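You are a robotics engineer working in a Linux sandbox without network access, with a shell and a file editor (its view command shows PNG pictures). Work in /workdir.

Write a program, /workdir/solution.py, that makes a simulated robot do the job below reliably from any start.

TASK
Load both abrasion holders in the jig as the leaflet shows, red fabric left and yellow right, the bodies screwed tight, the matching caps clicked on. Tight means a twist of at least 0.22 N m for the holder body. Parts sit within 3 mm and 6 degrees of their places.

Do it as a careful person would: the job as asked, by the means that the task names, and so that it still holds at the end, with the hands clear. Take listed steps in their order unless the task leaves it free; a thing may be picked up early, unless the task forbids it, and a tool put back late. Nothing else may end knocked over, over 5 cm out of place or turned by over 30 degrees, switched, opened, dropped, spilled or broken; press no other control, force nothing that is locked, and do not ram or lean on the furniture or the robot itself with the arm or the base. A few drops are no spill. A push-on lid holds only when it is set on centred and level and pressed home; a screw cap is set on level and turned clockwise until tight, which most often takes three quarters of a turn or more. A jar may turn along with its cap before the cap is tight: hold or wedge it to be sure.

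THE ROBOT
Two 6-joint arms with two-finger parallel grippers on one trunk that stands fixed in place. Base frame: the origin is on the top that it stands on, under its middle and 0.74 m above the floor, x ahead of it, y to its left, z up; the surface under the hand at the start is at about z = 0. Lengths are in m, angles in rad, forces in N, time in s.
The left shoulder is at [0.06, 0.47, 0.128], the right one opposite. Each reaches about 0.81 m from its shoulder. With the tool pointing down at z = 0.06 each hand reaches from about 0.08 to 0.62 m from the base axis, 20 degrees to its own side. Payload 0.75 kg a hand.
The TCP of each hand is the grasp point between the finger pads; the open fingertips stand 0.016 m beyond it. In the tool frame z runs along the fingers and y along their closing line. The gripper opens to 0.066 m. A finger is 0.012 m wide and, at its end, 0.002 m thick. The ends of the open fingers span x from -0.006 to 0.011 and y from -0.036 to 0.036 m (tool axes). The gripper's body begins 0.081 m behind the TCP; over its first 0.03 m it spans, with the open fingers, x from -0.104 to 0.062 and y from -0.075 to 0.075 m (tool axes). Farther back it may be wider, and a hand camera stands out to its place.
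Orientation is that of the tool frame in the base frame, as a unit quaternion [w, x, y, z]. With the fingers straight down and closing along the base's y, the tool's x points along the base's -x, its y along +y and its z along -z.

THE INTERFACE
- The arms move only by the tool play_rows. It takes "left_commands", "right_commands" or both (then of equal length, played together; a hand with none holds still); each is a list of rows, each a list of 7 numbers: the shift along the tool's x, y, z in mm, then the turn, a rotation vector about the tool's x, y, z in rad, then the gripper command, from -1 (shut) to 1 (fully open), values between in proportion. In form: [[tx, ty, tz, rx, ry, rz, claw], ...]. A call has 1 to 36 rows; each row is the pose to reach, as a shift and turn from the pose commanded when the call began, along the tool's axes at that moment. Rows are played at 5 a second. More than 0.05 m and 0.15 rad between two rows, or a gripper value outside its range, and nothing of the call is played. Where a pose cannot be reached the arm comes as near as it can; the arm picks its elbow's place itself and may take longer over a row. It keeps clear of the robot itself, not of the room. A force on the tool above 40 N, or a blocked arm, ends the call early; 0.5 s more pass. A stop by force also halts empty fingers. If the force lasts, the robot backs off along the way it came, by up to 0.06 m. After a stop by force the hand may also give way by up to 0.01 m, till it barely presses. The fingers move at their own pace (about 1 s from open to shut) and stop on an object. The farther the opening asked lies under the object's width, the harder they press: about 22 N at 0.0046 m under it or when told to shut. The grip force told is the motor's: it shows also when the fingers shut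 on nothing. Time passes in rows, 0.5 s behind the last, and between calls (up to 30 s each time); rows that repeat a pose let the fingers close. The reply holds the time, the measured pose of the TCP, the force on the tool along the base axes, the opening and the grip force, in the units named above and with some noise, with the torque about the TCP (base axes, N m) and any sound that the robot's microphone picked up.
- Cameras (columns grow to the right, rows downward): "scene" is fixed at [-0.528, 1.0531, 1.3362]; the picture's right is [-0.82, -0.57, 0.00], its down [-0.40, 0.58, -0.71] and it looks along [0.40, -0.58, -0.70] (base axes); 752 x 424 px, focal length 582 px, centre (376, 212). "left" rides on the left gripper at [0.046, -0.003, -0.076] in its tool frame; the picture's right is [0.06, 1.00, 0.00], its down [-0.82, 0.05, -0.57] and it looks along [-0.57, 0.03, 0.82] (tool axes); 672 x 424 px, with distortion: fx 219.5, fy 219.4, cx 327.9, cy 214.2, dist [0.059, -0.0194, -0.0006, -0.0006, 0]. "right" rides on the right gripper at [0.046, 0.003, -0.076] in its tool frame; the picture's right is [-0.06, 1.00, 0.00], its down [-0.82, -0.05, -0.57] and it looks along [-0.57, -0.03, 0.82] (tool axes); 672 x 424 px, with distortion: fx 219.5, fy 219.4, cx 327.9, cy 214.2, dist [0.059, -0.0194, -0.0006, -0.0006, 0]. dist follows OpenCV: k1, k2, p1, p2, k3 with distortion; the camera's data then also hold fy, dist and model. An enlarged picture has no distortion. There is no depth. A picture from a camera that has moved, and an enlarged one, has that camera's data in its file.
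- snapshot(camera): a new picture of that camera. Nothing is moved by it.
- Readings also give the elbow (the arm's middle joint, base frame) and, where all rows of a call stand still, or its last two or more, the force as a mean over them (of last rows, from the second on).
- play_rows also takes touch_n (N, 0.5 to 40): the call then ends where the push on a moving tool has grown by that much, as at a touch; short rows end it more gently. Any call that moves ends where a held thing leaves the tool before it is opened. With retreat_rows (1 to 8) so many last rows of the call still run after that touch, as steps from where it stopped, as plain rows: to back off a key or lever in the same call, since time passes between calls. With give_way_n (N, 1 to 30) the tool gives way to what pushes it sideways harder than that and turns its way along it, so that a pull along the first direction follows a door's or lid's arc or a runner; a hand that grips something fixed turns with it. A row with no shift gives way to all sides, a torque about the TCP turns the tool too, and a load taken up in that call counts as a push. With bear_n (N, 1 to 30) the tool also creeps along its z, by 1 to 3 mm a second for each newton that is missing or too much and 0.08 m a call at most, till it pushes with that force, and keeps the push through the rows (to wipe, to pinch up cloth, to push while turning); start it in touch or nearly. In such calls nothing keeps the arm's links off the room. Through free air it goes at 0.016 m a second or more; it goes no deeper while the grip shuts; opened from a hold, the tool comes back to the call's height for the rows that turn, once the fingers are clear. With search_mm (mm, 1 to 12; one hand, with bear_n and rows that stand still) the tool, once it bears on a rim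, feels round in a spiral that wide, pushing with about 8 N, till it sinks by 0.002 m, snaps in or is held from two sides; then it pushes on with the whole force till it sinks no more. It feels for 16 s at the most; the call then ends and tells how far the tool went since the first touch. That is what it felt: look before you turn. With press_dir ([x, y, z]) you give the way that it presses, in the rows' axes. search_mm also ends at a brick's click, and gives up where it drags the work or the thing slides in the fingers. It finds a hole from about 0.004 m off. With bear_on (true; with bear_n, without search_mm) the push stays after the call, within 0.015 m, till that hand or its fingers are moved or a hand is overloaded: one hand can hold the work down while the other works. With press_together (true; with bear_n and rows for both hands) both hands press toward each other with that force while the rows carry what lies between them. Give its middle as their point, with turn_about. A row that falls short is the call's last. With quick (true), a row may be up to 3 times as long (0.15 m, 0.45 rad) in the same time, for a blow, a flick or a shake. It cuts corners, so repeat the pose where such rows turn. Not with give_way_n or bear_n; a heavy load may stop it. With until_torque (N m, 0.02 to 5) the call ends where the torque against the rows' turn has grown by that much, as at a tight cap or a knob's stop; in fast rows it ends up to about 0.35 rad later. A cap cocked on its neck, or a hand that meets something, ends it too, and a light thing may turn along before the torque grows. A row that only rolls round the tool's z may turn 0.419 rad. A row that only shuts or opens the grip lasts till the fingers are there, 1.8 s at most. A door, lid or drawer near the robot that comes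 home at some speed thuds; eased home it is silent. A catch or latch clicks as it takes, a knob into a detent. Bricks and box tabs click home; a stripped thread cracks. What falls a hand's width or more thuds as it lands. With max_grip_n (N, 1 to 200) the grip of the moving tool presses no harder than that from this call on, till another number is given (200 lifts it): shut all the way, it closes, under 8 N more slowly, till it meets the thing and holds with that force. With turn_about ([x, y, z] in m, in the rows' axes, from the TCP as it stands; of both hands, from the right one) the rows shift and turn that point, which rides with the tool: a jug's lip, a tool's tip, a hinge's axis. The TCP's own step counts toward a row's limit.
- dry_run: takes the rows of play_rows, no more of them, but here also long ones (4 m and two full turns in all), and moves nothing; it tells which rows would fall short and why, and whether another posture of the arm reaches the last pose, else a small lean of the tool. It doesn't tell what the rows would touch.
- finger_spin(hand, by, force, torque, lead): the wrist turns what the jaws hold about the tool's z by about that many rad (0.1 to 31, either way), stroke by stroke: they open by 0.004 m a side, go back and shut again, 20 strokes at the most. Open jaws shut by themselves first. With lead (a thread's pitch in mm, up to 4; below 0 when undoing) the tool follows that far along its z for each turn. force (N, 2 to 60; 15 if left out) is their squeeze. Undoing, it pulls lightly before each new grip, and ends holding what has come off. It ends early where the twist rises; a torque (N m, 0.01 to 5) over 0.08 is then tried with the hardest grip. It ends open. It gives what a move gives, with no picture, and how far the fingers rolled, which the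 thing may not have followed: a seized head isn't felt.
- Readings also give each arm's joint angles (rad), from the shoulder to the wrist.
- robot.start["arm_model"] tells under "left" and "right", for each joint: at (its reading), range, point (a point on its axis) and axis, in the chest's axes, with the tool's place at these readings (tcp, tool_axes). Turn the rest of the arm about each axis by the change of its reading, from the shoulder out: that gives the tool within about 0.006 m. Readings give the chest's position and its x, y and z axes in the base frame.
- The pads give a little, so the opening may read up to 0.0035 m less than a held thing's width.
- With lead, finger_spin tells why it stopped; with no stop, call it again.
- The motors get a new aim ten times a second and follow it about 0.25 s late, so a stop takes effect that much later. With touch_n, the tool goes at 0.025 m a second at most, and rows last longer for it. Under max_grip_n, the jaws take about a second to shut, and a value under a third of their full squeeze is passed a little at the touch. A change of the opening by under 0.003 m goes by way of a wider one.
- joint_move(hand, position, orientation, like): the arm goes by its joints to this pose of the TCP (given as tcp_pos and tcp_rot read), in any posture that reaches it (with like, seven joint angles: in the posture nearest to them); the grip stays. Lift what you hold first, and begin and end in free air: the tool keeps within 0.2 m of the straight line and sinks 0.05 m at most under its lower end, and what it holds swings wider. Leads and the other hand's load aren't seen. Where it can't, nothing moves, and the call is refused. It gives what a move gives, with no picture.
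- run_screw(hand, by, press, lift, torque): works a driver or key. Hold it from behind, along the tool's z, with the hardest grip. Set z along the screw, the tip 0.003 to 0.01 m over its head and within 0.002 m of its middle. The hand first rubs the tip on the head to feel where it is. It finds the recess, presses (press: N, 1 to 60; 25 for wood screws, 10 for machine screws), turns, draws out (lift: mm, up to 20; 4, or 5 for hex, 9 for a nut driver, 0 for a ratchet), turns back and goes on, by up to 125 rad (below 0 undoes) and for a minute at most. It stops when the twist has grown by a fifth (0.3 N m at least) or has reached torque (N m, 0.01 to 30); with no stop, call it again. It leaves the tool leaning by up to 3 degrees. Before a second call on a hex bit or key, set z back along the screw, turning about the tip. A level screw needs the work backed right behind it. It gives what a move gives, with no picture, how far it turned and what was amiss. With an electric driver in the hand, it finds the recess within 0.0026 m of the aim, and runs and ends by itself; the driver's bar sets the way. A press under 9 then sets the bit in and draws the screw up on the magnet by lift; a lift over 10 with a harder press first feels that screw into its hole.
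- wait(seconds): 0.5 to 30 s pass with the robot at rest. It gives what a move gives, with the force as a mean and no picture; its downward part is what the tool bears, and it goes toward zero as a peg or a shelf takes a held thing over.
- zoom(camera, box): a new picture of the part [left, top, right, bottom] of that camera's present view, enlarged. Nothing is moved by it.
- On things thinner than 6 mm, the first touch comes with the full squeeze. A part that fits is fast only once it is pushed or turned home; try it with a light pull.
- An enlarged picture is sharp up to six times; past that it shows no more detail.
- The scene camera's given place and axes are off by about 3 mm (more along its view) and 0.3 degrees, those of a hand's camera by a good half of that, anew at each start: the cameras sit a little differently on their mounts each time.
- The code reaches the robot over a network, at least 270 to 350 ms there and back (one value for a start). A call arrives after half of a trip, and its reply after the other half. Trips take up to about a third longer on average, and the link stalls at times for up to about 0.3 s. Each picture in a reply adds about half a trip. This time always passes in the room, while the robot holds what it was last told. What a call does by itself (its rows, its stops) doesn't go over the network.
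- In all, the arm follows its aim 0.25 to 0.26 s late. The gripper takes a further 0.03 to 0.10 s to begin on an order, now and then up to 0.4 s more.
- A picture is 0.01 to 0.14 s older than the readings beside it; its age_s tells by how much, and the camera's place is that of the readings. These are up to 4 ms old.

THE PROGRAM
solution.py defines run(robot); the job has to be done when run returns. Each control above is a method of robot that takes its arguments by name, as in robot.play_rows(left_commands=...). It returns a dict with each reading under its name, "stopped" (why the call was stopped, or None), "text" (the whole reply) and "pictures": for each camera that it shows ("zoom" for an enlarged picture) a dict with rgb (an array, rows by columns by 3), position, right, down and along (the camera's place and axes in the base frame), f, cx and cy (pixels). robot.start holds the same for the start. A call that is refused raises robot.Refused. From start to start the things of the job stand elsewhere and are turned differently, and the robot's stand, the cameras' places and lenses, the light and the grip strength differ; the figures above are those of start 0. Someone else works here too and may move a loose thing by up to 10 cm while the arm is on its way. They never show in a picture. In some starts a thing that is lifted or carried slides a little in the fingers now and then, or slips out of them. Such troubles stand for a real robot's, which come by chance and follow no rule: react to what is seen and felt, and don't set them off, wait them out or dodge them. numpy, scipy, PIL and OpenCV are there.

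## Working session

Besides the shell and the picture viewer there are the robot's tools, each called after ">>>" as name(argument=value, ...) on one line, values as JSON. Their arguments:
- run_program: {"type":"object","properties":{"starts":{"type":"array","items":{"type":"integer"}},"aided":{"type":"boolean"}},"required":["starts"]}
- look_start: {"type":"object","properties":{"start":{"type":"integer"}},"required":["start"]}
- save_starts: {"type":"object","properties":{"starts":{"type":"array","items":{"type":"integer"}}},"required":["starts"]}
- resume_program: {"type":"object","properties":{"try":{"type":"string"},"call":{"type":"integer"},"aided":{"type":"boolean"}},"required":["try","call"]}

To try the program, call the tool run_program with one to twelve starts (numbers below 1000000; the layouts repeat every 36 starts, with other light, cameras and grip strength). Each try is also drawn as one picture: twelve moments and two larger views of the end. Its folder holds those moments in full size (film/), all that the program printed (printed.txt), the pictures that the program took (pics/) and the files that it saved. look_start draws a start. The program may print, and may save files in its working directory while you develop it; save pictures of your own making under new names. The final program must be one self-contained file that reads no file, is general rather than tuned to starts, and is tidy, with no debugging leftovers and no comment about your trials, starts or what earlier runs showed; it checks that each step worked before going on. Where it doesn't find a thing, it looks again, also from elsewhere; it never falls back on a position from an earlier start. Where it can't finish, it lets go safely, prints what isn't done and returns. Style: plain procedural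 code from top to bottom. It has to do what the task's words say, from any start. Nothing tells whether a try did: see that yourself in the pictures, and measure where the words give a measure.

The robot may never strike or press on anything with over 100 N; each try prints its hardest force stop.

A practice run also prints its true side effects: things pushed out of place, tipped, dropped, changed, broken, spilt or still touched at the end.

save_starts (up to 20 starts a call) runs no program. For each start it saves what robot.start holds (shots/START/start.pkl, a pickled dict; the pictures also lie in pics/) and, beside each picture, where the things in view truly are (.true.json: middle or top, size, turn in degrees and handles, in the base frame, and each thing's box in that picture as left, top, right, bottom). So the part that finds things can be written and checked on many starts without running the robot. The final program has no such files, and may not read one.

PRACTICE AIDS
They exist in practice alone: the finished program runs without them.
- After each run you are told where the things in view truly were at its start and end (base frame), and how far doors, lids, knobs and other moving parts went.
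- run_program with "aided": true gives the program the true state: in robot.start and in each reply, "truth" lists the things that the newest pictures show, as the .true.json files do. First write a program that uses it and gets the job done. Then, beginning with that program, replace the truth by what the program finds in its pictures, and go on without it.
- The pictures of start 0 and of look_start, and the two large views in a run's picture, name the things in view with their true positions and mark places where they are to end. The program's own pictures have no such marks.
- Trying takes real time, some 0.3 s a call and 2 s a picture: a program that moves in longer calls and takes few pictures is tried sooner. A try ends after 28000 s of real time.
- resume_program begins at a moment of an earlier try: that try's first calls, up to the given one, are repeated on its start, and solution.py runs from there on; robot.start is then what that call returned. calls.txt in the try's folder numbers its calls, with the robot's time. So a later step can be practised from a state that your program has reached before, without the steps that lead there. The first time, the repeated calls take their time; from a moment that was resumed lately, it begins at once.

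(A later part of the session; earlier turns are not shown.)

```bash
cd /workdir/dev; cat p1.py; cat dbg.py build.py
```

```text
"""Load two abrasion holders in the jig, in the order of the leaflet.

Each arm first calibrates its joint offsets by looking at the jig. All parts are then found,
gripped, measured in the fingers, set in and checked with the hand cameras.
Lengths are in metres; poses are true poses of the TCP unless they are called "read".
"""
from types import SimpleNamespace

import cv2
import numpy as np
from scipy.spatial.transform import Rotation
import pickle, time  #dbg
np.set_printoptions(suppress=True, linewidth=250)  #dbg
LOG = []  #dbg
TEXT = []; T0 = time.time()  #dbg
def note(*a): TEXT.append(' '.join(str(np.round(x, 2)) if isinstance(x, (np.ndarray, float, np.floating)) else str(x) for x in a))  #dbg
def dump(robot, full=True): full and pickle.dump(dict(log=LOG, start={k: v for k, v in robot.start.items() if k != "pictures"}), open("log.pkl", "wb")); open('notes.txt', 'w').write('\n'.join(TEXT) + '\n')  #dbg

UP = np.array([0.0, 0.0, 1.0])
JOINTS = [0, 1, 3, 4, 5, 6]     # the joints of the arm model that move
TIP = 0.0154                    # fingertips beyond the TCP
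TIP_CORNERS = np.array([[-0.0015, 0, TIP], [0.0105, 0, TIP]])
OPEN = 0.066                    # widest opening
REACH = 0.594                   # farthest that the wrist is sent from the shoulder
# Calibration: joint offsets, shoulder and elbow flex, shift of the base, turn of the camera mount,
# shift of the camera mount. These are the spreads expected of them.
CALIBRATION_SPREAD = np.array([0.06, 0.02, 0.02, 0.08, 0.05, 0.05, 0.02, 0.01, 0.03, 0.03, 0.002,
                               0.003, 0.003, 0.003, 0.0005, 0.0005, 0.0005])
# Joint offsets from which a pose is approached, so that friction always holds the joints back alike.
RUN_UP = np.array([0.008, -0.02, -0.035, 0.02, 0.045, 0.06])


class Trouble(Exception):
    """A step did not work."""


class Moved(Trouble):
    """Things no longer lie where they were seen."""


# ---------------------------------------------------------------- kinematics

def turn(vector):
    return cv2.Rodrigues(np.asarray(vector, float))[0]


def turn_vector(matrix):
    return Rotation.from_matrix(matrix).as_rotvec()


def unit(v):
    return v / (np.linalg.norm(v, axis=-1, keepdims=True) + 1e-12)


def wrap(angle, period=2 * np.pi):
    return (angle + period / 2) % period - period / 2


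def downward(yaw, lean=0.0):
    """Tool axes with the camera looking toward the heading yaw, and the fingers down or leaning toward it."""
    return turn(UP * yaw) @ np.diag([-1.0, 1.0, -1.0]) @ turn([0, -lean, 0])


def heading(R):
    return np.arctan2(-R[0, 1], R[1, 1])


def leaning(R):
    return np.arctan2(-R[2, 0], -R[2, 2])


def forward(hand, q):
    """Pose of the TCP, Jacobian and joint places for joint angles q."""
    R, t = np.eye(3), np.zeros(3)
    axes, points = np.zeros((6, 3)), np.zeros((6, 3))
    for i in range(6):
        axes[i], points[i] = R @ hand.axes[i], R @ hand.points[i] + t
        R = R @ turn(hand.axes[i] * (q[i] - hand.zero[i]))
        t = points[i] - R @ hand.points[i]
    p = R @ hand.tcp + t
    return p, R @ hand.tool, np.vstack([np.cross(axes, p - points).T, axes.T]), points


def inverse(hand, p, R, q):
    for _ in range(40):
        at, axes, jacobian, _ = forward(hand, q)
        error = np.r_[p - at, turn_vector(R @ axes.T)]
        if np.abs(error).max() < 1e-5:
            return q
        step = np.linalg.solve(jacobian.T @ jacobian + 1e-6 * np.eye(6), jacobian.T @ error)
        q = q + step * min(1.0, 0.3 / np.abs(step).max())
    raise Trouble("a pose is out of reach")


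def levers(hand, q):
    """How far the wrist stands out from the shoulder and from the elbow."""
    points = forward(hand, q)[3]
    return np.linalg.norm((points[4] - points[1])[:2]), np.linalg.norm((points[4] - points[2])[:2])


def joint_errors(hand, q):
    shoulder, elbow = levers(hand, q)
    errors = hand.calibration[:6].copy()
    errors[1:3] += hand.calibration[6:8] * [shoulder - 0.45, elbow - 0.28]
    return errors


def true_pose(hand, q):
    p, R = forward(hand, q + joint_errors(hand, q))[:2]
    return p + hand.calibration[8:11] + hand.trim, R


def joints_for(hand, p, R, near):
    """Read joint angles at which the tool truly has this pose."""
    q = inverse(hand, p - hand.calibration[8:11] - hand.trim, R, near)
    q = q - joint_errors(hand, q)
    if (q < hand.ranges[:, 0]).any() or (q > hand.ranges[:, 1]).any():
        raise Trouble("a pose is beyond a joint's range")
    return q


def shoulder(hand):
    return (hand.points[1] + hand.calibration[8:11])[:2]


def ceiling(hand, p, R=downward(0)):
    """The highest that the TCP gets over p with these tool axes."""
    fingers = R[:, 2] * hand.wrist_length
    out = np.linalg.norm((p - fingers)[:2] - shoulder(hand))
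    return hand.points[1][2] + fingers[2] + np.sqrt(REACH ** 2 - out ** 2) if out < REACH else -1.0


def bearing(hand, p):
    x, y = p[:2] - shoulder(hand)
    return np.arctan2(y, x)


def unwrapped(hand, p, R):
    """The heading of a pose, counted as the wrist's last joint has to turn for it."""
    return bearing(hand, p) + wrap(heading(R) - bearing(hand, p))


def room_at_base(hand, p, R):
    """How much nearer the gripper may come to its own arm's base. It needs more room when it is turned aside."""
    aside = abs(wrap(heading(R) - bearing(hand, p)))
    return np.linalg.norm((p - 0.035 * R[:, 2])[:2] - shoulder(hand)) - 0.14 - 0.04 * min(aside, 1)


def can_stand(hand, p, R):
    return (p[2] <= ceiling(hand, p, R) and room_at_base(hand, p, R) > -0.012
            and abs(unwrapped(hand, p, R) - bearing(hand, p)) < 2.8)


# ---------------------------------------------------------------- moving

def new_hand(robot, name):
    model = robot.start["arm_model"][name]
    chest = np.array(robot.start["chest position"])
    hand = SimpleNamespace(
        robot=robot, name=name, side=1 if name == "left" else -1,
        zero=np.array(model["at"])[JOINTS], axes=unit(np.array(model["axis"])[JOINTS]),
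        ranges=np.array(model["range"])[JOINTS],
        points=np.array(model["point"])[JOINTS] + chest, tcp=np.array(model["tcp"]) + chest,
        tool=Rotation.from_matrix(np.array(model["tool_axes"]).T).as_matrix(),
        calibration=np.zeros(len(CALIBRATION_SPREAD)), trim=np.zeros(3), views=[],
        lag=np.zeros(6), lifting=False, adrift=True, opening=OPEN, heard="",
        load=None, held=None, gripped=None, glimpses=[])
    hand.wrist_length = np.linalg.norm(hand.tcp - hand.points[4])
    take_reading(hand, robot.start)
    hand.command = hand.q.copy()
    hand.aim = hand.q.copy()
    seen = robot.start["pictures"][name]
    p, R = forward(hand, hand.q)[:2]
    hand.mount = R.T @ (seen["position"] - p)
    hand.mount_axes = R.T @ picture_axes(seen)
    hand.mount_shift = np.zeros(3)
    hand.lens = lens(seen)
    return hand


def lens(picture):
    return dict(focus=np.array([picture["f"], picture.get("fy", picture["f"])]), size=picture["rgb"].shape[1::-1],
                centre=np.array([picture["cx"], picture["cy"]]), dist=picture.get("dist", np.zeros(5)))


def picture_axes(picture):
    return Rotation.from_matrix(np.array([picture["right"], picture["down"], picture["along"]]).T).as_matrix()


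def joints_read(hand, p, R, coarse):
    """Joint angles refined by the tool's pose, which is read more finely, unless that leaves them in doubt."""
    try:
        fine = inverse(hand, p, R, coarse)
    except Trouble:
        return coarse
    return fine if np.abs(fine - coarse).max() < 0.1 else coarse


def take_reading(hand, reply):
    w, x, y, z = reply[hand.name + "_tcp_rot"]
    hand.q = joints_read(hand, np.array(reply[hand.name + "_tcp_pos"]), Rotation.from_quat([x, y, z, w]).as_matrix(),
                         np.array(reply[hand.name + "_joint angles"])[JOINTS])
    hand.width = reply[hand.name + "_grip_width"]
    hand.torque = reply[hand.name + "_torque"][2]
    hand.heard += "".join(line for line in reply.get("text", "").splitlines() if line.startswith("heard"))
    hand.reply = reply  #dbg


def pose(hand):
    return true_pose(hand, hand.q)


def rows_for(hand, commands):
    p0, R0 = forward(hand, hand.command)[:2]
    claw = float(np.clip(2 * hand.opening / OPEN - 1, -1, 1))
    poses = [forward(hand, q)[:2] for q in commands]
    return [[*(R0.T @ (p - p0) * 1000).tolist(), *turn_vector(R0.T @ R).tolist(), claw] for p, R in poses]


def play(hand, commands, **options):
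    """Play joint commands as rows. Returns why the call was stopped, or None."""
    for first in range(0, len(commands), 36):
        part = commands[first:first + 36]
        reply = hand.robot.play_rows(**{hand.name + "_commands": rows_for(hand, part)}, **options)
        take_reading(hand, reply)
        hand.command = part[-1]
        LOG.append(dict(kind='move', h=hand.name, cmd=part[-1], aim=hand.aim, q=hand.q, pose=pose(hand), r={k: v for k, v in reply.items() if k.startswith(hand.name) or k == 't'}, n=len(part)))  #dbg
        extra = [l for l in reply['text'].split('\n') if not l.startswith(('t:', 'left_', 'right_', 'left joints', 'right joints', 'chest', 'truth', 'stops so far'))]  #dbg
        if extra: note('   reply', len(LOG), reply['t'], extra)  #dbg
        if reply["stopped"] or "out of reach" in reply["text"]:
            hand.command, hand.aim, hand.lifting, hand.adrift = hand.q.copy(), hand.q.copy(), False, True
            return reply["stopped"] or "out of reach"
    return None


def anchor(hand):
    """Rows count from the commanded pose, which is known only roughly after a stop: set it anew, in free air."""
    if hand.adrift:
        p, R = forward(hand, hand.command)[:2]
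        x, y, z, w = Rotation.from_matrix(R).as_quat().tolist()
        reply = hand.robot.joint_move(hand=hand.name, position=p.tolist(), orientation=[w, x, y, z],
                                      like=np.insert(hand.command, 2, 0).tolist())
        before = hand.q  #dbg
        take_reading(hand, reply)
        note('   anchor', reply['t'], (hand.q - before) * 1000, (hand.q - hand.command) * 1000, [l for l in reply['text'].split('\n') if not l.startswith(('t:', 'left', 'right', 'chest', 'truth'))])  #dbg
        hand.adrift = False


def drive(hand, aims):
    """Take the joints through aims, which nothing should stop."""
    stopped = play(hand, commands_for(hand, aims))
    if stopped:
        raise Trouble(f"the {hand.name} arm was stopped ({stopped})")


def commands_for(hand, aims):
    """Commands that take the joints through aims despite their friction, in rows of allowed length."""
    commands, last = [], hand.command
    for aim in aims:
        if abs(aim[1] - hand.aim[1]) > 0.002:
            hand.lifting = aim[1] < hand.aim[1]
        hand.aim = aim
        command = aim - hand.lag
        if hand.lifting:
            command[1] -= 0.008 + 0.065 * levers(hand, aim)[0]
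        (p0, R0), (p1, R1) = forward(hand, last)[:2], forward(hand, command)[:2]
        steps = int(max(np.linalg.norm(p1 - p0) / 0.047, np.linalg.norm(turn_vector(R0.T @ R1)) / 0.146)) + 1
        commands += [last + (command - last) * (i + 1) / steps for i in range(steps)]
        last = command
    return commands


def line(hand, p0, R0, p1, R1, step):
    """Poses along a straight move, without its beginning."""
    roll = unwrapped(hand, p1, R1) - unwrapped(hand, p0, R0)
    rest = turn_vector(R1 @ R0.T @ turn(-UP * roll))
    count = int(max(np.linalg.norm(p1 - p0) / step, (abs(roll) + np.linalg.norm(rest)) / 0.135)) + 1
    return [(p0 + (p1 - p0) * s, turn(rest * s) @ turn(UP * roll * s) @ R0) for s in np.arange(1, count + 1) / count]


def aims_for(hand, poses):
    aims = [hand.aim]
    for p, R in poses:
        aims.append(joints_for(hand, p, R, aims[-1]))
    return aims[1:]


def aimed_pose(hand):
    return true_pose(hand, hand.aim)


def move(hand, p, R, step=0.03):
    """Move the tool in a straight line."""
    aims = aims_for(hand, line(hand, *aimed_pose(hand), p, R, step))
    drive(hand, aims + aims[-1:] * 2)


def settle(hand, p, R, across, tries=5, point=np.zeros(3), lead=None):
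    """Approach a pose from above again and again, learning the joints' lag, until this point of the tool is in place.

    The aims in lead are passed through first.
    """
    aims = aims_for(hand, line(hand, *aimed_pose(hand), p + UP * 0.008, R, 0.012)) if lead is None else lead
    goal = joints_for(hand, p, R, aims[-1])
    for attempt in range(tries):
        drive(hand, aims + [goal + RUN_UP * share for share in (1, 1, 0.65, 0.35, 0.12, 0, 0)])
        aims = []
        at, axes = pose(hand)
        error, twist = at + axes @ point - p - R @ point, turn_vector(axes @ R.T)
        note('   settle', attempt, error * 1000, (hand.q - goal) * 1000, hand.lag * 1000)  #dbg
        miss, limit = np.linalg.norm(error), across * (1 + 0.25 * attempt)
        if miss > 0.03:
            hand.command, hand.aim, hand.lag, hand.adrift = hand.q.copy(), hand.q.copy(), np.zeros(6), True
            raise Trouble(f"the {hand.name} arm fell short")
        done = (np.linalg.norm(error[:2]) < limit and abs(error[2]) < limit + 0.0006
                and np.linalg.norm(twist[:2]) < 0.008 + 10 * limit and abs(twist[2]) < 0.008 + 10 * limit)
        if done and across < 0.002:
            return
        hand.lag = np.clip(hand.lag + (hand.q - goal) * (0.9 if miss > 0.005 else 0.5 if attempt < 2 else 0.35), -0.04, 0.04)
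        if done:
            return
    if miss > 0.004 + 2 * across:
        raise Trouble(f"the {hand.name} arm does not come to rest where it is sent")


def set_opening(hand, opening):
    hand.opening = opening
    if play(hand, [hand.command] * 2):
        raise Trouble(f"the {hand.name} hand was stopped")
import copy, os  #dbg
class Counting:  #dbg
    def __init__(s, r, n=0): s.r, s.n, s.start, s.Refused, s.t = r, n, r.start, r.Refused, 0  #dbg
    def __getattr__(s, k):  #dbg
        def f(**a):  #dbg
            s.n += 1; r = getattr(s.r, k)(**a); s.t = r.get('t', s.t); s.last = r  #dbg
            if 'truth' in r and r['truth']: s.truth = r['truth']  #dbg
            return r  #dbg
        return f  #dbg
def checkpoint(job, label):  #dbg
    robot = job.hands[0].robot; note('== checkpoint', robot.n, label, 't', robot.t)  #dbg
    for h in job.hands: h.robot = None; h.glimpses = []  #dbg
    pickle.dump(job, open(f'ck{robot.n}.pkl', 'wb')); dump(robot, False)  #dbg
    for h in job.hands: h.robot = robot  #dbg
def restore(robot, path):  #dbg
    job = pickle.load(open(path, 'rb')); robot.n = int(path.split('ck')[-1][:-4])  #dbg
    for h in job.hands: h.robot = robot  #dbg
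    return job  #dbg
def maybe_drop(job, hand, aims):  #dbg
    if not DROP or not hand.load: return  #dbg
    if not hasattr(job, 'rng'):  #dbg
        job.rng = np.random.default_rng(int(abs(job.jig[0] + job.jig[1]) * 1e6) + int(abs(hand.calibration[0]) * 1e6) + DROP[0])  #dbg
        job.drops = list(job.rng.choice(DROP[2:], DROP[1], replace=False))  #dbg
    if hand.load.kind in job.drops and job.rng.random() < 0.7:  #dbg
        job.drops.remove(hand.load.kind); k = int(job.rng.integers(1, len(aims) + 1))  #dbg
        drive(hand, aims[:k]); hand.opening = min(hand.width + 0.008, OPEN); play(hand, commands_for(hand, aims[k:k + 3] or aims[-1:]) * 1); play(hand, [hand.command] * 2)  #dbg
        note('!! DROP', hand.load.name, load_pose(hand).p * 1000); set_opening(hand, 0.0); raise Trouble('dropped')  #dbg
"""build.py [final] [RESUME=path] [STOP=n]"""
import sys,re
src=''.join(open('/workdir/dev/'+f).read() for f in('p1.py','dbg.py','p2a.py','p2b.py','p2c.py','p2d.py','p3a.py','p3b.py'))
opt=dict(a.split('=') for a in sys.argv[1:] if '=' in a)
if 'final' in sys.argv:
    out=[]; dedent=None
    for l in src.split('\n'):
        ind=len(l)-len(l.lstrip())
        if dedent is not None and l.strip():
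            if ind>dedent: l=l[4:]
            else: dedent=None
        if l.endswith('#dbg-if'): dedent=ind; continue
        if not l.endswith('#dbg'): out.append(l)
    src='\n'.join(out)
else:
    src+=f"RESUME = {opt.get('RESUME')!r}\nSTOP = {opt.get('STOP',9)}\nDROP = {opt.get('DROP','None')}\nOFFSET = {opt.get('OFFSET',0)}\n"
open(opt.get('OUT','/workdir/solution.py'),'w').write(src); compile(src,'s','exec'); print(len(src.split('\n')),'lines')
```

```bash
cd /workdir/dev; sed -n 1,400p p3b.py
```

```text
# ---------------------------------------------------------------- gripping and setting down

# How each kind is held: fingertips above its foot, width there, opening to go round it, place along the tool's x.
GRIPS = {kind: SimpleNamespace(tips=tips, width=width, opening=opening, x=x) for kind, (tips, width, opening, x) in {
    "nut": (0.01, 0.0436, 0.06, 0.004),
    "fabric": (-0.0012, 0.038, 0.054, 0.0045),
    "foam": (-0.0004, 0.038, 0.054, 0.0045),
    "insert": (0.0095, 0.012, 0.028, 0.004),
    "body": (0.005, 0.052, 0.066, 0.001),
    "spindle": (0.0575, 0.01, 0.034, 0.003),
    "weight": (0.006, 0.052, 0.066, 0.003),
    "cap": (0.003, 0.018, 0.034, 0.004),
}.items()}
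DISCS = ("fabric", "foam")
UPPER = ("spindle", "weight", "cap")        # these go in high enough for the tool to lean as it likes
HEADINGS = np.arange(-18, 18) * np.pi / 18
LEANS = (0, 0.3, -0.35, 0.55, -0.6, 0.8)    # of the tool when it grips, the more awkward the later


def tilt(part):
    return np.arccos(np.clip(part.R[2, 2], -1, 1))


def top(part):
    return corners(part)[:, 2].max()


def in_tool(part, p, R):
    return placed(part.kind, (part.p - p) @ R, R.T @ part.R)


def load_pose(hand):
    return in_world(hand.held, *pose(hand))


def upright_lean(held):
    """The tool's lean at which a held part stands upright."""
    return np.arctan2(-held.R[0, 2], -held.R[2, 2])


def grip_pose(part, R, along=None):
    """Where the tool with these axes takes a part; one that lies on its side, that far from its foot."""
    grip, axis = GRIPS[part.kind], part.R[:, 2]
    askew = upright_lean(in_tool(part, part.p, R))
    if along is not None:
        return part.p + axis * along - R @ [grip.x, 0, TIP - 0.0045 * np.cos(leaning(R)) ** 2], R
    if abs(askew) < 0.21:
        return part.p + axis * grip.tips - R @ [grip.x, 0, TIP], R
    return part.p + axis * (grip.tips + 0.002 * abs(askew)) - R @ [grip.x + 0.004 * np.sign(askew), 0, TIP], R


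def places_on_side(kind):
    """How far from its foot a part can be gripped when it lies on its side, the best place first."""
    if kind == "spindle":
        return 0.069, 0.083, 0.035, 0.023, 0.011
    return [max(0.62 * height(kind), GRIPS[kind].tips + 0.004) if kind != "body" else 0.008]


def grip_poses(part, leans):
    """The poses of the tool in which it can take a part. One that is tilted much is taken across its tilt."""
    if tilt(part) < 0.3:
        along_part = axes_toward(part.R[:, 2] if tilt(part) > 0.04 else UP)
        return [grip_pose(part, along_part @ downward(yaw, lean)) for yaw in HEADINGS for lean in leans]
    toward = np.arctan2(part.R[1, 2], part.R[0, 2])
    if part.kind in DISCS:
        return [grip_pose(part, downward(yaw), 0) for yaw in (toward, toward + np.pi)]
    if tilt(part) < 0.75:
        return [grip_pose(part, downward(toward, -tilt(part))), grip_pose(part, downward(toward + np.pi, tilt(part)))]
    return [grip_pose(part, downward(yaw, lean), along) for along in places_on_side(part.kind)
            for yaw in (toward, toward + np.pi) for lean in leans]


def hover_level(part):
    """The height from which the open hand looks at a part."""
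    return max(top(part) + 0.012, CRUISE) + TIP


def best_pose(hand, poses, level, obstacles, kind, preferred, shunned=()):
    """Of these poses, each approached from level, the one with most room and near the preferred heading; or None."""
    plans = []
    for p, R in poses:
        if can_stand(hand, np.r_[p[:2], level], R):
            room = min(clearance(obstacles, p, R, GRIPS[kind].opening, None, GRIPS[kind].width), room_at_base(hand, p, R))
            yaw = unwrapped(hand, p, R)
            merit = (min(room, 0.012) - 0.002 * abs(yaw - preferred) - 0.006 * abs(leaning(R))
                     - 0.005 * sum(abs(wrap(yaw - other)) < 0.5 for other in shunned))
            plans.append(SimpleNamespace(hand=hand, p=p, R=R, yaw=yaw, room=room, merit=merit))
    return max(plans, key=lambda plan: plan.merit, default=None)


def plan_grip(hand, part, obstacles, leans=(0,), shunned=()):
    preferred = np.arctan2(part.R[1, 2], part.R[0, 2]) if tilt(part) > 0.75 else bearing(hand, part.p)
    return best_pose(hand, grip_poses(part, leans), hover_level(part), obstacles, part.kind, preferred, shunned)


def choose_grip(job, part, takers):
    """The best grip of either hand, rather a taker's, or None. The tool leans only where it has to."""
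    for leans in (LEANS[:1], LEANS[:4], LEANS):
        plans = [plan_grip(hand, part, posts(job, part), leans, job.failed_headings) for hand in job.hands]
        plans = [plan for plan in plans if plan and plan.room > -0.005 and tilt(part) < 2.1]
        if any(plan.room > 0.003 for plan in plans):
            break
    bonus = 0.02 if part.kind == "spindle" else 0.008
    return max(plans, default=None, key=lambda plan: plan.merit + bonus * any(plan.hand is hand for hand in takers)
               + 0.01 * min(ceiling(plan.hand, plan.p, plan.R), 0.2))


def locate(job, view, part):
    """Find where exactly a part is, from close above it. Returns how far that is from where it was thought to be."""
    if part.place == "loose":
        others = [other for other in job.parts if other.place == "jig"]
        seen = fit_part([view], part, np.array([0.003, 0.003, 0.0007, 0.03, 0.03, 0.03]), 0.003, others)
    elif part.place == "mat":
        seen = fit_standing(view, part, 0.009)
    elif part.kind == "spindle":
        seen = fit_part([view], part, np.array([0.001, 0.001, 0, 0.02, 0.02, 0]), 0.003, floor=0.03)
    else:
        discs = [disc for disc in discs_on_rack([view], part.name, part.pedestal) if disc.score > 0.25]
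        seen = max((fit_on_rack(view, disc) for disc in discs + [part]), key=lambda seen: seen.support)
        note('   discs', [(round(float(d.score), 2), round(float(tilt(d)), 2), round(float(fit_on_rack(view, d).support), 2)) for d in discs + [part]])  #dbg
    note('   seen', view.index, part.name, seen.support, (seen.p - part.p) * 1000, seen.R[:, 2])  #dbg
    seen.name = part.name
    if seen.support < 0.45 or part.place == "mat" and not has_its_texture(view, seen):
        part.place = "lost" if part.place == "loose" else part.place
        raise Moved(f"the {part.name} is not where it was")
    shift = np.linalg.norm(seen.p - part.p) + 0.03 * np.linalg.norm(seen.R[:, 2] - part.R[:, 2])
    part.p, part.R = seen.p, seen.R
    return shift


def holds(hand, kind):
    return -0.0038 < hand.width - GRIPS[kind].width < 0.0015


def check_grip(hand, kind):
    if not holds(hand, kind):
        raise Trouble(f"the {hand.name} hand does not hold the {kind}")


def close_round(hand, part, goal, R):
    """Lower the open fingers round a part and shut them; a little higher up if they meet a wider step of it."""
    deeper = 0.0015 if part.kind in DISCS and part.place == "mat" else 0.0
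    part.place = "lost"
    if goal[2] < top(part) + TIP:
        settle(hand, np.r_[goal[:2], top(part) + TIP + 0.008], R, 0.002, 3)
    for higher in (0.0, 0.0013):
        if higher:
            set_opening(hand, GRIPS[part.kind].opening)
        settle(hand, goal + UP * 0.006, R, 0.0012, 4)
        move(hand, goal + UP * (higher - deeper), R, 0.008)
        note('   lower', (pose(hand)[0] - goal) * 1000)  #dbg
        if pose(hand)[0][2] > goal[2] + 0.003 + higher:
            raise Trouble(f"the fingers do not get round the {part.name}")
        set_opening(hand, 0.0)
        note('   gripped', part.name, hand.width * 1000, hand.reply[hand.name + '_grip_force'], (pose(hand)[0] - goal) * 1000)  #dbg
        if hand.width < GRIPS[part.kind].width + 0.0015:
            break
    check_grip(hand, part.kind)


def pick(job, part, takers):
    """Look at a part from above, grip it and lift it. Returns the hand that holds it."""
    for _ in range(3):
        plan = choose_grip(job, part, takers)
        if plan is None:
            part.place = "lost" if part.place == "loose" else part.place
            raise Trouble(f"the {part.name} cannot be gripped as it lies")
        hand = plan.hand
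        note('pick', hand.name, part.name, part.p * 1000, 'yaw', plan.yaw, leaning(plan.R), 'room', plan.room * 1000, 't', hand.robot.t)  #dbg
        hand.trim, hand.opening = np.zeros(3), GRIPS[part.kind].opening
        job.failed_headings.append(plan.yaw)
        travel(job, hand, np.r_[plan.p[:2], hover_level(part)], plan.R)
        job.failed_headings.pop()
        view = look_at_jig(job, hand)
        if locate(job, view, part) < 0.007:
            break
    if job.wary:
        check_surroundings(job, view, part.p)
    goal, R = max(grip_poses(part, LEANS),
                  key=lambda option: np.trace(option[1].T @ plan.R) - np.linalg.norm(option[0] - plan.p))
    job.failed_headings.append(plan.yaw)
    close_round(hand, part, goal, R)
    held = in_tool(part, *pose(hand))
    held.p[1], held.R = 0, turn(np.cross(held.R[:, 2], unit(held.R[:, 2] * [1, 0, 1]))) @ held.R
    hand.load, hand.held, hand.gripped, part.place = part, held, held, "hand"
    move(hand, goal + UP * (0.032 if part.kind == "spindle" else 0.025), R, 0.008)
    check_grip(hand, part.kind)
    job.failed_headings = []
    return hand


def fit_load(views, gripped):
    """Fit a held part, in the tool's frame, as it was gripped or as slid and turned between the pads."""
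    kind, pivot = gripped.kind, UP * TIP

    def fit(start, spread, search):
        seen = fit_part(views, start, np.array(spread), search, axes=np.eye(3)[:, [0, 2, 1]], pivot=pivot)
        swing = seen.R[:, 2] - gripped.R[:, 2]
        seen.shift = np.linalg.norm(seen.p - gripped.p + swing * ((pivot - gripped.p) @ gripped.R[:, 2]))
        seen.merit = (seen.support - 0.3) * min(seen.edges / usual, 1) - 6 * seen.shift - 0.3 * np.linalg.norm(swing)
        return seen

    def best(fits):
        return max(fits, key=lambda seen: seen.merit)

    def moved(shift, angle):
        about = turn([0, angle, 0])
        return placed(kind, pivot + about @ (gripped.p - pivot) + [shift, 0, 0], about @ gripped.R)

    usual = len(edge_matches(views, gripped, (), -1.0)) + 1
    swings = (0, -0.04, 0.04, -0.08, 0.08) if kind == "spindle" else (0,)
    close = best(fit(moved(0, angle), [0.0015, 0.0006, 0.0006, 0.01, 0.01, 0.02], 0.003) for angle in swings)
    if close.support > 0.72:
        return close
    sinking = 0.0006 if kind in DISCS else 0.005
    starts = [(angle, shift) for angle in np.linspace(-0.3, 0.3, 13 if kind == "spindle" else 5) for shift in (0, -0.007, 0.007)]
    slid = best(fit(moved(shift, angle), [0.008, sinking, 0.0006, 0.01, 0.01, 0.08], 0.008)
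                for angle, shift in starts)
    ray = unit(centre(slid) - views[0].p)
    slid = best(fit(placed(kind, slid.p + ray * depth, slid.R), [0.001, 0.0008, 0.0005, 0.01, 0.01, 0.04], 0.001)
                for depth in ((0,) if kind in DISCS else (0, -0.003, 0.003, -0.006, 0.006)))
    note('   slid?', close.support, slid.support, close.merit, slid.merit, (centre(slid) - centre(gripped)) * 1000, upright_lean(slid) - upright_lean(gripped))  #dbg
    return slid if slid.merit > close.merit + 0.05 else close


def glimpse(hand):
    """An enlarged picture of the held part, with the camera's pose in the tool's frame."""
    kind = hand.held.kind
    view = look_closely(hand, centre(load_pose(hand)), np.hypot(radius(kind), height(kind) / 3))
    p, R = view.tool
    view.p, view.R, view.tool = (view.p - p) @ R, R.T @ view.R, (np.zeros(3), np.eye(3))
    return view


def measure_load(hand):
    """Find how the part sits in the fingers. Returns whether it shows there.

    It is seen from two heights, so that edges behind it are not taken for its own.
    """
    check_grip(hand, hand.held.kind)
    if not hand.glimpses:
        hand.glimpses.append(glimpse(hand))
        rise(hand, pose(hand)[0][2] + 0.015)
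    hand.glimpses[2:] = []
    hand.glimpses.append(glimpse(hand))
    seen = fit_load(hand.glimpses, hand.gripped)
    latest = edge_matches(hand.glimpses[-1:], seen, (), -1.0)
    note('   held', hand.glimpses[-1].index, seen.kind, seen.support, np.mean(latest), (centre(seen) - centre(hand.gripped)) * 1000, upright_lean(seen))  #dbg
    LOG[hand.glimpses[-1].index].update(held=seen, gripped=hand.gripped, tool=pose(hand))  #dbg
    if len(hand.glimpses) > 2 and sum(latest) < 0.7 * seen.support * len(latest):
        hand.glimpses = []
        return measure_load(hand)
    if seen.support > 0.4:
        hand.held = placed(seen.kind, seen.p, seen.R)
        hand.gripped = hand.held if seen.shift > 0.003 else hand.gripped
    return seen.support > 0.4


def let_go(hand, place):
    """Open the fingers and rise clear of the part."""
    part, at = hand.load, load_pose(hand)
    part.p, part.R, part.place, hand.load = at.p, at.R, place, None
    set_opening(hand, GRIPS[part.kind].opening)
    rise(hand, hover_level(part) + 0.004)


def rise(hand, level):
    p, R = aimed_pose(hand)
    move(hand, np.r_[p[:2], max(min(level, ceiling(hand, p, R) + 0.01), p[2])], R, 0.012)


def stays_lying(held):
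    return held.kind in UPPER and abs(upright_lean(held)) > 0.9


def resting_pose(held, spot, yaw):
    """The tool's pose that puts a held part on the mat, as upright as it can be got. Discs fall flat by themselves."""
    lean = upright_lean(held) - np.copysign(np.pi / 2, upright_lean(held)) * stays_lying(held)
    R = downward(yaw, 0 if held.kind in DISCS else np.clip(lean, -0.35, 0.8))
    lowest = (np.r_[corners(held), TIP_CORNERS] @ R[2]).min()
    return np.r_[(spot - R @ centre(held))[:2], -lowest], R


def plan_stopover(job, giver, takers, obstacles):
    """A free spot on the mat where the giver can put its part and a taker can grip it again among these obstacles."""
    held, now, best = giver.held, posts(job), None
    headings = [0.0 if upright_lean(held) > 0 else np.pi] if stays_lying(held) else HEADINGS
    spots = [np.array([x, y, 0.0]) for x in np.arange(0.08, 0.36, 0.0125) for y in np.arange(-0.275, 0.276, 0.0125)]
    size = max(radius(held.kind), height(held.kind) / 2)
    gaps = [(np.linalg.norm(obstacles[:, :2] - spot[:2], axis=1) - obstacles[:, 2]).min() - size for spot in spots]
    for taker in takers:
        usable = [(min(gap, 0.035) - 0.03 * np.linalg.norm(spot - job.jig), spot) for gap, spot in zip(gaps, spots)
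                  if gap > 0.006 and min(ceiling(giver, spot), ceiling(taker, spot)) > CRUISE + 0.035]
        for _, spot in sorted(usable, key=lambda entry: -entry[0])[:120:3]:
            poses = [resting_pose(held, spot, yaw) for yaw in headings]
            there = in_world(held, *poses[0]) if stays_lying(held) else placed(held.kind, spot)
            give = best_pose(giver, poses, cruising_level(giver), now, held.kind, bearing(giver, spot))
            take = plan_grip(taker, there, obstacles)
            if give and take and (best is None or min(give.merit, take.merit) > best.merit + 0.001):
                best = SimpleNamespace(spot=spot, yaw=give.yaw, merit=min(give.merit, take.merit),
                                       room=min(give.room, take.room))
            if best and best.merit > 0.009:
                return best
    if best is None or best.room < -0.002:
        raise Trouble(f"there is no free spot for the {giver.load.name}")
    return best


def set_down(job, hand, takers, obstacles):
    """Put the held part on the mat where one of the takers gets at it."""
    part, stopover = hand.load, plan_stopover(job, hand, takers, obstacles)
    note('set down', hand.name, part.name, stopover.spot * 1000, 'yaw', stopover.yaw, 'room', stopover.room * 1000, 't', hand.robot.t)  #dbg
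    p, R = resting_pose(hand.held, stopover.spot, stopover.yaw)
    travel(job, hand, np.r_[p[:2], cruising_level(hand)], R)
    view = look_at_jig(job, hand)
    if job.wary:
        check_surroundings(job, view, stopover.spot)
    shows = holds(hand, part.kind) and measure_load(hand)
    p, R = resting_pose(hand.held, stopover.spot, stopover.yaw)
    settle(hand, p + UP * 0.008, R, 0.002, 3)
    move(hand, p - UP * 0.0025, R, 0.006)
    note('   down', (pose(hand)[0] - p) * 1000)  #dbg
    stands = shows and part.kind != "spindle" and tilt(load_pose(hand)) < (0.9 if part.kind in DISCS else 0.2)
    let_go(hand, "mat" if stands else "lost")
    if stands:
        part.p[2], part.R = 0.0, np.eye(3)


# ---------------------------------------------------------------- building a holder

COLLAR = 0.022                  # top of a nut in its pocket
SLANT = 0.45                    # the fabric goes in aslant: if it caught on the collar, it would jam in the nut's hole
# Height of each kind's foot when it is set in, and when it meets the rim or tip that it has to pass on the way there.
SEATS = {"nut": (0.008, 0.0123), "fabric": (0.0105, 0.029), "foam": (0.0125, COLLAR), "insert": (0.0162, COLLAR),
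         "body": (0.021, 0.0345), "spindle": (0.038, 0.0575), "weight": (0.092, 0.13), "cap": (0.12, 0.13)}
BODY_TIGHT = 0.0165             # the body's foot when it is screwed home
TIGHT = 0.45                    # N m read, with the wrist's friction, when the body's twist is well above what is asked


def tool_for(held, foot, yaw):
    """The tool's pose that has a held part's foot there: upright, a fabric aslant, a nut with its flats as the pocket's."""
    lean = upright_lean(held) if abs(upright_lean(held)) > 0.02 else 0
    if held.kind == "fabric":
        lean += SLANT
    if held.kind == "nut":
        axes = downward(yaw, lean) @ held.R
        yaw -= wrap(np.arctan2(axes[1, 0], axes[0, 0]), np.pi / 3)
    R = downward(yaw, lean)
    return foot - R @ held.p, R


def is_fit_to_set_in(held):
    if held.kind == "spindle" and (UP * TIP - held.p) @ held.R[:, 2] < 0.042:
        return False
    return -0.6 < upright_lean(held) < 1.8 if held.kind in UPPER else abs(upright_lean(held)) < 0.15


def plan_seating(hand, holder, held, obstacles, aside=0.0):
    """How this hand best sets a part, held like that, into the holder; None if it cannot."""
    seat, entry = SEATS[held.kind]
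    foot = np.r_[holder.axis, entry if held.kind in DISCS else seat]
    obstacles = obstacles[(np.linalg.norm(obstacles[:, :2] - holder.axis, axis=1) > 0.015) & (obstacles[:, 3] > 0.02)]
    poses = [tool_for(held, foot, yaw) for yaw in (HEADINGS if upright_lean(held) < 0.6 else [bearing(hand, foot)])]
    plan = best_pose(hand, poses, poses[0][0][2] - foot[2] + entry + 0.016, obstacles, held.kind, -0.8 * holder.side + aside)
    return plan if plan and plan.room > 0 and is_fit_to_set_in(held) else None


def usual_hold(kind, lying=False):
    part = placed(kind, np.zeros(3), axes_toward([1, 0, 0] if lying else UP))
    return in_tool(part, *grip_pose(part, downward(0), places_on_side(kind)[0] if lying else None))


def drag_free(job, disc):
    """Drag a disc that cannot be gripped: out of a nut up its slope, off anything else down its slope.

    Returns whether it had to be dragged.
    """
    middle, downhill = centre(disc), unit(disc.R[:, 2] * [1, 1, 0])
    nuts = [holder.axis for holder in job.holders if np.linalg.norm(middle[:2] - holder.axis) < 0.01]
    grip = choose_grip(job, disc, [])
    if nuts:
        path = [middle] + [np.r_[nuts[0], COLLAR + 0.002] - downhill * out for out in (0.012, 0.02, 0.028)]
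    elif grip is None or grip.room < -0.004:
        path = [middle, np.r_[middle[:2], corners(disc)[:, 2].min() + 0.002] + downhill * 0.025]
    else:
        return False
    poses = [(middle + UP * (COLLAR + TIP), downward(yaw)) for yaw in HEADINGS]
    plans = [best_pose(hand, poses, hover_level(disc), posts(job, disc), "insert", bearing(hand, middle))
             for hand in job.hands]
    plan = max(filter(None, plans), key=lambda plan: plan.merit + 0.01 * (plan.hand is job.working), default=None)
    disc.place = "lost"
    if plan is None or plan.room < 0:
        raise Trouble(f"the {disc.name} cannot be got at")
    note('drag', disc.name, middle * 1000, downhill, 't', plan.hand.robot.t)  #dbg
    travel(job, plan.hand, np.r_[middle[:2], hover_level(disc)], plan.R)
    look_at_jig(job, plan.hand)
    press_on(plan.hand, path)
    disc.p = disc.p + path[-1] - middle
```

```bash
cd /workdir/dev; sed -n 401,800p p3b.py
```

```text
    return True


def fetch(job, holder, part):
    """Get the part into a hand that can set it in, by way of the mat if need be. Returns that hand and its heading."""
    for _ in range(5):
        if part.place == "lost" and not find_again(job, part):
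            raise Trouble(f"the {part.name} is lost")
        if part.place == "loose" and part.kind in DISCS and drag_free(job, part):
            continue
        hold = usual_hold(part.kind, part.kind in UPPER and tilt(part) > 1.0)
        takers = [hand for hand in job.hands if plan_seating(hand, holder, hold, posts(job, part))]
        if not takers:
            raise Trouble(f"no hand gets the {part.name} into the jig")
        hand = pick(job, part, takers)
        plan = plan_seating(hand, holder, hand.held, posts(job))
        if plan:
            return hand, plan.yaw
        set_down(job, hand, takers, posts(job))
    raise Trouble(f"the {part.name} does not get to a hand that can set it in")


def line_up(job, hand, foot, yaw):
    """Bring the held part to rest with its foot there, checked in pictures. Returns the tool's heading."""
    for attempt in range(4):
        look_at_jig(job, hand)
        if not measure_load(hand) or not is_fit_to_set_in(hand.held):
            raise Trouble(f"the {hand.load.name} does not sit in the fingers as it should")
        p, R = tool_for(hand.held, foot, yaw)
        yaw, miss = heading(R), np.linalg.norm((load_pose(hand).p - foot)[:2])
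        if attempt and miss < 0.0007 + 0.0003 * attempt and np.linalg.norm(turn_vector(pose(hand)[1] @ R.T)) < 0.035:
            break
        settle(hand, p, R, 0.0007, 4, point=hand.held.p)
    note('   lined up', attempt, (load_pose(hand).p - foot) * 1000)  #dbg
    return yaw


def press_to(hand, foot, yaw):
    """Lower the held part gently until its foot is there. Returns whether it got there."""
    for beyond in (0.0025, 0.005):
        move(hand, *tool_for(hand.held, foot - UP * beyond, yaw), 0.006)
        note('   pressed', (load_pose(hand).p - foot) * 1000, np.array(hand.reply[hand.name + '_force']), hand.heard)  #dbg
        if load_pose(hand).p[2] < foot[2] + 0.002:
            return True
    return False


def feel_for_hole(hand, force):
    """Let the held part, which bears on a rim, feel round for its hole."""
    down = -forward(hand, hand.command)[1][2]
    play(hand, [hand.command] * 3, bear_n=force, search_mm=4, press_dir=down.tolist())
    hand.aim, hand.command, hand.lifting, hand.adrift = hand.q.copy(), hand.q - hand.lag, False, True


def click_on(hand, axis, yaw):
    """Press the held cap down, harder and harder, until it is heard to snap on. Returns whether it did."""
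    for beyond in (0.005, 0.008, 0.011, 0.014):
        if "snap" not in hand.heard:
            move(hand, *tool_for(hand.held, np.r_[axis, SEATS["cap"][0] - beyond], yaw), 0.006)
            note('   pressed on', beyond * 1000, (load_pose(hand).p - np.r_[axis, 0.12]) * 1000, np.array(hand.reply[hand.name + '_force']), hand.heard)  #dbg
    if "snap" not in hand.heard:
        feel_for_hole(hand, 16)
    return "snap" in hand.heard


def lower_in(hand, axis, yaw):
    """Lower the lined-up part to its seat; a disc only to the nut's collar. Returns whether it got there."""
    kind = hand.held.kind
    seat, entry = SEATS[kind]
    if kind in DISCS:
        tips = ((TIP_CORNERS - hand.held.p) @ pose(hand)[1][2]).min()
        if OFFSET and not hasattr(hand.load, 'tested'): hand.load.tested = w = np.random.default_rng(int(abs(axis.sum()) * 1e8)).uniform(0, 6.28); axis = axis + OFFSET / 1000 * np.array([np.cos(yaw + w), np.sin(yaw + w)]); note('!! offset', SLANT, round(w * 57.3))  #dbg
        settle(hand, *tool_for(hand.held, np.r_[axis, COLLAR + 0.001 - min(tips, 0)], yaw), 0.0005, point=hand.held.p)
        note('   over the nut', (load_pose(hand).p - np.r_[axis, COLLAR]) * 1000)  #dbg
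        return True
    if kind == "body":
        settle(hand, *tool_for(hand.held, np.r_[axis, seat + 0.005], yaw), 0.0007, 4, point=hand.held.p)
    first = seat if entry - seat < 0.008 or kind == "body" else entry - 0.005
    if not press_to(hand, np.r_[axis, first], yaw):
        feel_for_hole(hand, 7)
        axis = load_pose(hand).p[:2]
    elif first == seat:
        return True
    seated = "snap" in hand.heard or press_to(hand, np.r_[axis, seat], yaw)
    if kind == "cap":
        return click_on(hand, axis, yaw)
    return seated or kind in UPPER and load_pose(hand).p[2] < entry - 0.011


def set_in(job, hand, holder, yaw):
    """Set the held part into its holder and let go of it once it is seated."""
    entry = SEATS[hand.held.kind][1]
    note('set in', hand.name, hand.load.name, holder.side, 'yaw', yaw, upright_lean(hand.held), 't', hand.robot.t)  #dbg
    travel(job, hand, *tool_for(hand.held, np.r_[holder.axis, entry + 0.016], yaw))
    for _ in range(3):
        yaw = line_up(job, hand, np.r_[holder.axis, entry + 0.004], yaw)
        if lower_in(hand, holder.axis, yaw):
            check_grip(hand, hand.held.kind)
            return let_go(hand, "unchecked")
        move(hand, *tool_for(hand.held, np.r_[load_pose(hand).p[:2], entry + 0.016], yaw), 0.008)
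        anchor(hand)
        hand.glimpses = []
    raise Trouble(f"the {hand.load.name} does not go in")


def hover_over(job, holder, part, aside=0.0):
    """Bring an empty hand over a part in the holder, looking from the usual side or aside from it. Returns the hand."""
    hold = usual_hold("foam" if part.kind in DISCS else part.kind)
    plans = [plan_seating(hand, holder, hold, posts(job, part), aside) for hand in job.hands]
    plan = max(filter(None, plans), key=lambda plan: plan.merit + 0.01 * (plan.hand is job.working), default=None)
    if plan is None:
        raise Trouble("the jig is out of reach")
    plan.hand.opening = OPEN
    travel(job, plan.hand, np.r_[plan.p[:2], min(hover_level(part) + 0.004, ceiling(plan.hand, plan.p))], plan.R)
    look_at_jig(job, plan.hand)
    return plan.hand


def press_on(hand, path, depth=0.0035):
    """Lead the closed fingertips through these points, bearing on what is there. Returns how far above the last they stay."""
    R = downward(heading(aimed_pose(hand)[1]))
    path = [point - R @ [0.0045, 0, TIP] for point in path]
    set_opening(hand, 0.0)
    settle(hand, path[0] + UP * 0.008, R, 0.002, 3)
    for p in path:
        move(hand, p - UP * depth, R, 0.005)
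    above = pose(hand)[0][2] - path[-1][2]
    rise(hand, max(path[0][2] + 0.016, CRUISE + TIP))
    note('   felt', above * 1000, hand.heard)  #dbg
    return above


def roll(hand, by, step, **options):
    """Turn the tool clockwise, as seen from above, by its last joint alone. Returns why it was stopped, or None."""
    change, count = np.r_[np.zeros(5), -by * hand.side], int(np.ceil(abs(by) / step)) or 1
    hand.aim = hand.aim + change
    commands = [hand.command + change * (i + 1) / count for i in range(count)]
    return play(hand, commands + commands[-1:], **options)


def screw_down(hand, holder):
    """Screw the body down, stroke by stroke. Returns whether it got tight."""
    grip, twists = np.r_[holder.axis, 0.025 + TIP], [0.0]
    hand.opening, first_roll = OPEN, hand.side * hand.aim[5]
    move(hand, grip + UP * 0.03, downward(heading(aimed_pose(hand)[1])), 0.012)
    turned = 0.0  #dbg
    for _ in range(9):
        roll(hand, hand.side * hand.aim[5] - 2.5, 0.14)
        R = downward(heading(aimed_pose(hand)[1]))
        settle(hand, grip, R, 0.0008, 4)
        set_opening(hand, 0.0)
        check_grip(hand, "body")
        move(hand, grip - UP * 0.002, R)
        begun, steps = hand.q[5], []  #dbg
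        twists.append(0.0)
        if roll(hand, 4.8, 0.14, until_torque=0.15):
            steps.append(hand.torque)  #dbg
            for _ in range(18):
                if twists[-1] < TIGHT:
                    roll(hand, 0.02, 0.02)
                    twists[-1] = max(twists[-1], hand.torque)
                    steps.append(hand.torque)  #dbg
        turned += abs(begun - hand.q[5]); note('   stroke', turned, hand.torque, np.array(steps), (pose(hand)[0] - grip) * 1000)  #dbg
        set_opening(hand, OPEN)
        # A weak grip slips before the full twist; then two strokes have to come near it.
        tight = twists[-1] >= TIGHT or sorted(twists)[-2] > 0.7 * TIGHT
        if tight:
            break
    rise(hand, 0.075 + TIP)
    roll(hand, hand.side * hand.aim[5] - first_roll, 0.14)
    anchor(hand)
    return tight


def secure(hand, holder, part):
    """Press a disc down, screw a body tight or click a cap on. Returns whether the part feels right."""
    kind = part.kind
    level = (BODY_TIGHT if kind == "body" else SEATS[kind][0]) + height(kind)
    if kind in DISCS:
        lying = part.p + part.R[:, 2] * height(kind)
        drawn = [lying, np.r_[holder.axis, lying[2]]] if lying[2] > level + 0.003 else []
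        return abs(press_on(hand, drawn + [np.r_[holder.axis, level]])) < 0.002
    if kind == "body":
        if not screw_down(hand, holder):
            return False
        return abs(press_on(hand, [np.r_[holder.axis, level] + aimed_pose(hand)[1][:, 0] * [0.006, 0.006, 0]])) < 0.0025
    if kind == "cap" and "snap" not in hand.heard:
        press_on(hand, [np.r_[holder.axis, level]], 0.012)
    return kind != "cap" or "snap" in hand.heard


def shows_colour(view, disc):
    """Whether the face of a disc shows in its colour where it is thought to lie."""
    prepare(view)
    face = disc.p + np.c_[np.r_[hexagon(0.004), hexagon(0.01)], np.full(12, height(disc.kind))]
    share = sample(view.colours[colour_of(disc)], project(view, face)[None]).mean()
    note('   colour', view.index, disc.name, share, {c: round(float(sample(m, project(view, face)[None]).mean()), 2) for c, m in view.colours.items()})  #dbg
    return share > 0.5


def shows_in_place(job, hand, holder, part):
    """Check in a picture that the part sits in its place, and learn where exactly the next one has to go."""
    if hand.opening < 0.02:
        set_opening(hand, OPEN)
    view = look_at_jig(job, hand)
    expected = placed(part.kind, np.r_[holder.axis, BODY_TIGHT if part.kind == "body" else SEATS[part.kind][0]])
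    note('   truth', [(t['name'], ((t['centre'][:2] - job.jig[:2]) * 1000).round(1).tolist(), t['foot_top_z'], t['tilt']) for t in getattr(hand.robot, 'truth', []) if np.hypot(*(np.array(t['centre'][:2]) - holder.axis)) < 0.035 and abs(t['foot_top_z'][0] - expected.p[2]) < 0.012 and part.name.split()[-1] in t['name']])  #dbg
    if part.kind in DISCS:
        part.p, part.R = expected.p, expected.R
        return shows_colour(view, part)
    seen = fit_part([view], expected, np.array([0.001, 0.001, 0, 0, 0, 0.02]), 0.002, holder.parts, floor=0.0123)
    note('   inspect', view.index, part.name, seen.support, seen.x * 1000)  #dbg
    if seen.support < 0.45 or np.linalg.norm(seen.p - expected.p) > 0.002:
        return False
    part.p, part.R = seen.p, seen.R
    if part.kind in ("nut", "body"):
        holder.axis = seen.p[:2]
    if part.kind in ("spindle", "weight"):
        spindle = part if part.kind == "spindle" else holder.parts[-1]
        view = look_closely(hand, spindle.p + UP * 0.085, 0.015)
        others = [other for other in (*holder.parts, part) if other is not spindle]
        seen = fit_part([view], spindle, np.array([0.002, 0.002, 0, 0, 0, 0]), 0.003, others, floor=0.11)
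        note('   spindle top', view.index, seen.support, seen.x * 1000)  #dbg
        if seen.support > 0.4:
            holder.axis = seen.p[:2]
    return True


def is_at_seat(job, holder, part):
    """Whether a part that was searched for lies in its place; a foam may also lie where it can be drawn in."""
    off, above = np.linalg.norm(part.p[:2] - holder.axis), part.p[2] - SEATS[part.kind][0]
    if part.kind == "foam" and job.wary:
        return off < 0.014 and above < 0.015 and tilt(part) < 0.5
    return off < 0.002 and above < 0.0025 and tilt(part) < 0.1


def install(job, holder, name):
    """Put the next part into the holder and make sure that it is in."""
    candidates = [part for part in job.parts if part.name == name and part.place != "jig"]
    if not candidates:
        raise Trouble(f"no {name} was found")
    part = max(candidates, key=lambda part: (part.place in ("unchecked", "loose"), part.p[1] * holder.side))
    if part.place == "unchecked" or part.place == "loose" and is_at_seat(job, holder, part):
        part.place = "unchecked"
        hand = hover_over(job, holder, part)
    else:
        hand, yaw = fetch(job, holder, part)
        set_in(job, hand, holder, yaw)
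        part.p, part.R = np.r_[holder.axis, SEATS[part.kind][0]], np.eye(3)
        if abs(leaning(pose(hand)[1])) > 0.2:
            hand = hover_over(job, holder, part)
    if not (secure(hand, holder, part) and (shows_in_place(job, hand, holder, part) or any(
            shows_in_place(job, hover_over(job, holder, part, aside), holder, part) for aside in (1.0, -1.0)))):
        part.place = "lost"
        raise Trouble(f"the {name} does not sit as it should")
    part.place = "jig"
    holder.parts.append(part)
    for hand in job.hands:
        hand.heard = ""


def clear_the_jig(job):
    """Move aside any weight or cap that the gripper would not get at once the spindles stand in the holders."""
    towers = [[*holder.axis, r, up] for holder in job.holders for r, up in ((0.011, 0.136), (0.028, 0.116))]
    for part in [part for part in job.parts if part.place == "mat"]:
        later = np.r_[posts(job, part), towers]
        plans = [plan_grip(hand, part, later) for hand in job.hands]
        if any(plans) and all(plan.room < 0.002 for plan in filter(None, plans)):
            set_down(job, pick(job, part, job.hands), job.hands, later)


# ---------------------------------------------------------------- the job

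def make_safe(job):
    """After a mishap: put what is still held on the mat, or open the fingers and rise."""
    hand, job.wary = job.working, False
    if hand is None:
        return
    hand.opening = 0.0 if hand.load else hand.opening
    set_opening(hand, hand.opening)
    if hand.load and hand.width > 0.5 * GRIPS[hand.load.kind].width:
        return set_down(job, hand, [hand], posts(job))
    if hand.load:
        at = load_pose(hand)
        hand.load.p, hand.load.R, hand.load.place, hand.load = at.p * [1, 1, 0], at.R, "lost", None
    if hand.width > 0.002:
        set_opening(hand, min(max(hand.opening, hand.width + 0.012), OPEN))
    rise(hand, pose(hand)[0][2] + 0.04)


def persist(job, step, *arguments):
    """Do a step; if it goes wrong, find out how things lie now and try again."""
    failure = None
    for attempt in range(8):
        try:
            if failure:
                make_safe(job)
                lost = [part for part in job.parts if part.place == "lost"]
                found = all(find_again(job, part) for part in lost)
                if not found or not lost and (isinstance(failure, Moved) or attempt % 2 == 0):
                    survey(job)
            job.wary = attempt < 3
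            return step(job, *arguments)
        except (Trouble, job.hands[0].robot.Refused) as trouble:
            note('!! trouble', trouble)  #dbg
            failure = trouble
    raise failure


def new_job(robot):
    job = SimpleNamespace(hands=[new_hand(robot, name) for name in ("left", "right")], jig=None, leaflet=None,
                          parts=[], holders=[], working=None, wary=True, failed_headings=[])
    for side, colour in ((1, "red"), (-1, "yellow")):
        names = ["nut", colour + " fabric", "foam", "insert", "body", "spindle", "weight", colour + " cap"]
        job.holders.append(SimpleNamespace(side=side, colour=colour, names=names, parts=[], axis=None))
    return job


def get_ready(job):
    for hand in job.hands:
        anchor(hand)
        move(hand, np.array([0.27, 0.42 * hand.side, 0.2]), downward(0), 0.04)
    find_jig(job)
    for holder in job.holders:
        holder.axis = job.jig[:2] + [0, POCKET * holder.side]
    views = []
    for hand in sorted(job.hands, key=lambda hand: hand is not job.working):
        views += calibrate(job, hand)
    survey(job, views)


def finish(job):
    """Leave nothing in the fingers and take the hands away from the work."""
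    hand = job.working
    try:
        if hand is not None and len(job.holders[-1].parts) < len(job.holders[-1].names):
            make_safe(job)
        if hand is not None:
            park(job, hand)
    except (Trouble, hand.robot.Refused) as trouble:
        print("The hand could not be taken away:", trouble)


def run(robot):
    robot = Counting(robot)  #dbg
    job = new_job(robot)
    if RESUME: job = restore(robot, RESUME)  #dbg
    try:
        if not RESUME:  #dbg-if
            get_ready(job)
        for step, name in enumerate(job.holders[0].names):
            if step > STOP: break  #dbg
            if name == "spindle":
                persist(job, clear_the_jig)
            for holder in job.holders:
                if len(holder.parts) > step: continue  #dbg
                checkpoint(job, holder.names[step])  #dbg
                if OFFSET: globals()['SLANT'] = 0.45 if holder.side > 0 else 0.0  #dbg
                persist(job, install, holder, holder.names[step])
    except (Trouble, robot.Refused) as trouble:
        print("Stopped:", trouble)
    except Exception as e: import traceback; print('CRASH', [l.strip() for l in traceback.format_exc().split('\n') if 'File' in l][-2:], repr(e)[:200]); dump(robot); return  #dbg
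    finish(job)
    for holder in job.holders:
        missing = holder.names[len(holder.parts):]
        if missing:
            print(f"Not done in the {holder.colour} holder:", ", ".join(missing))
    print('t', robot.t, 'cpu', int(time.process_time()), 'MB', __import__('resource').getrusage(0).ru_maxrss // 1000, [len(h.parts) for h in job.holders], [t.replace('trouble ', '')[3:50] for t in TEXT if t.startswith('!!') and 'dropped' not in t][:8]); dump(robot)  #dbg
```

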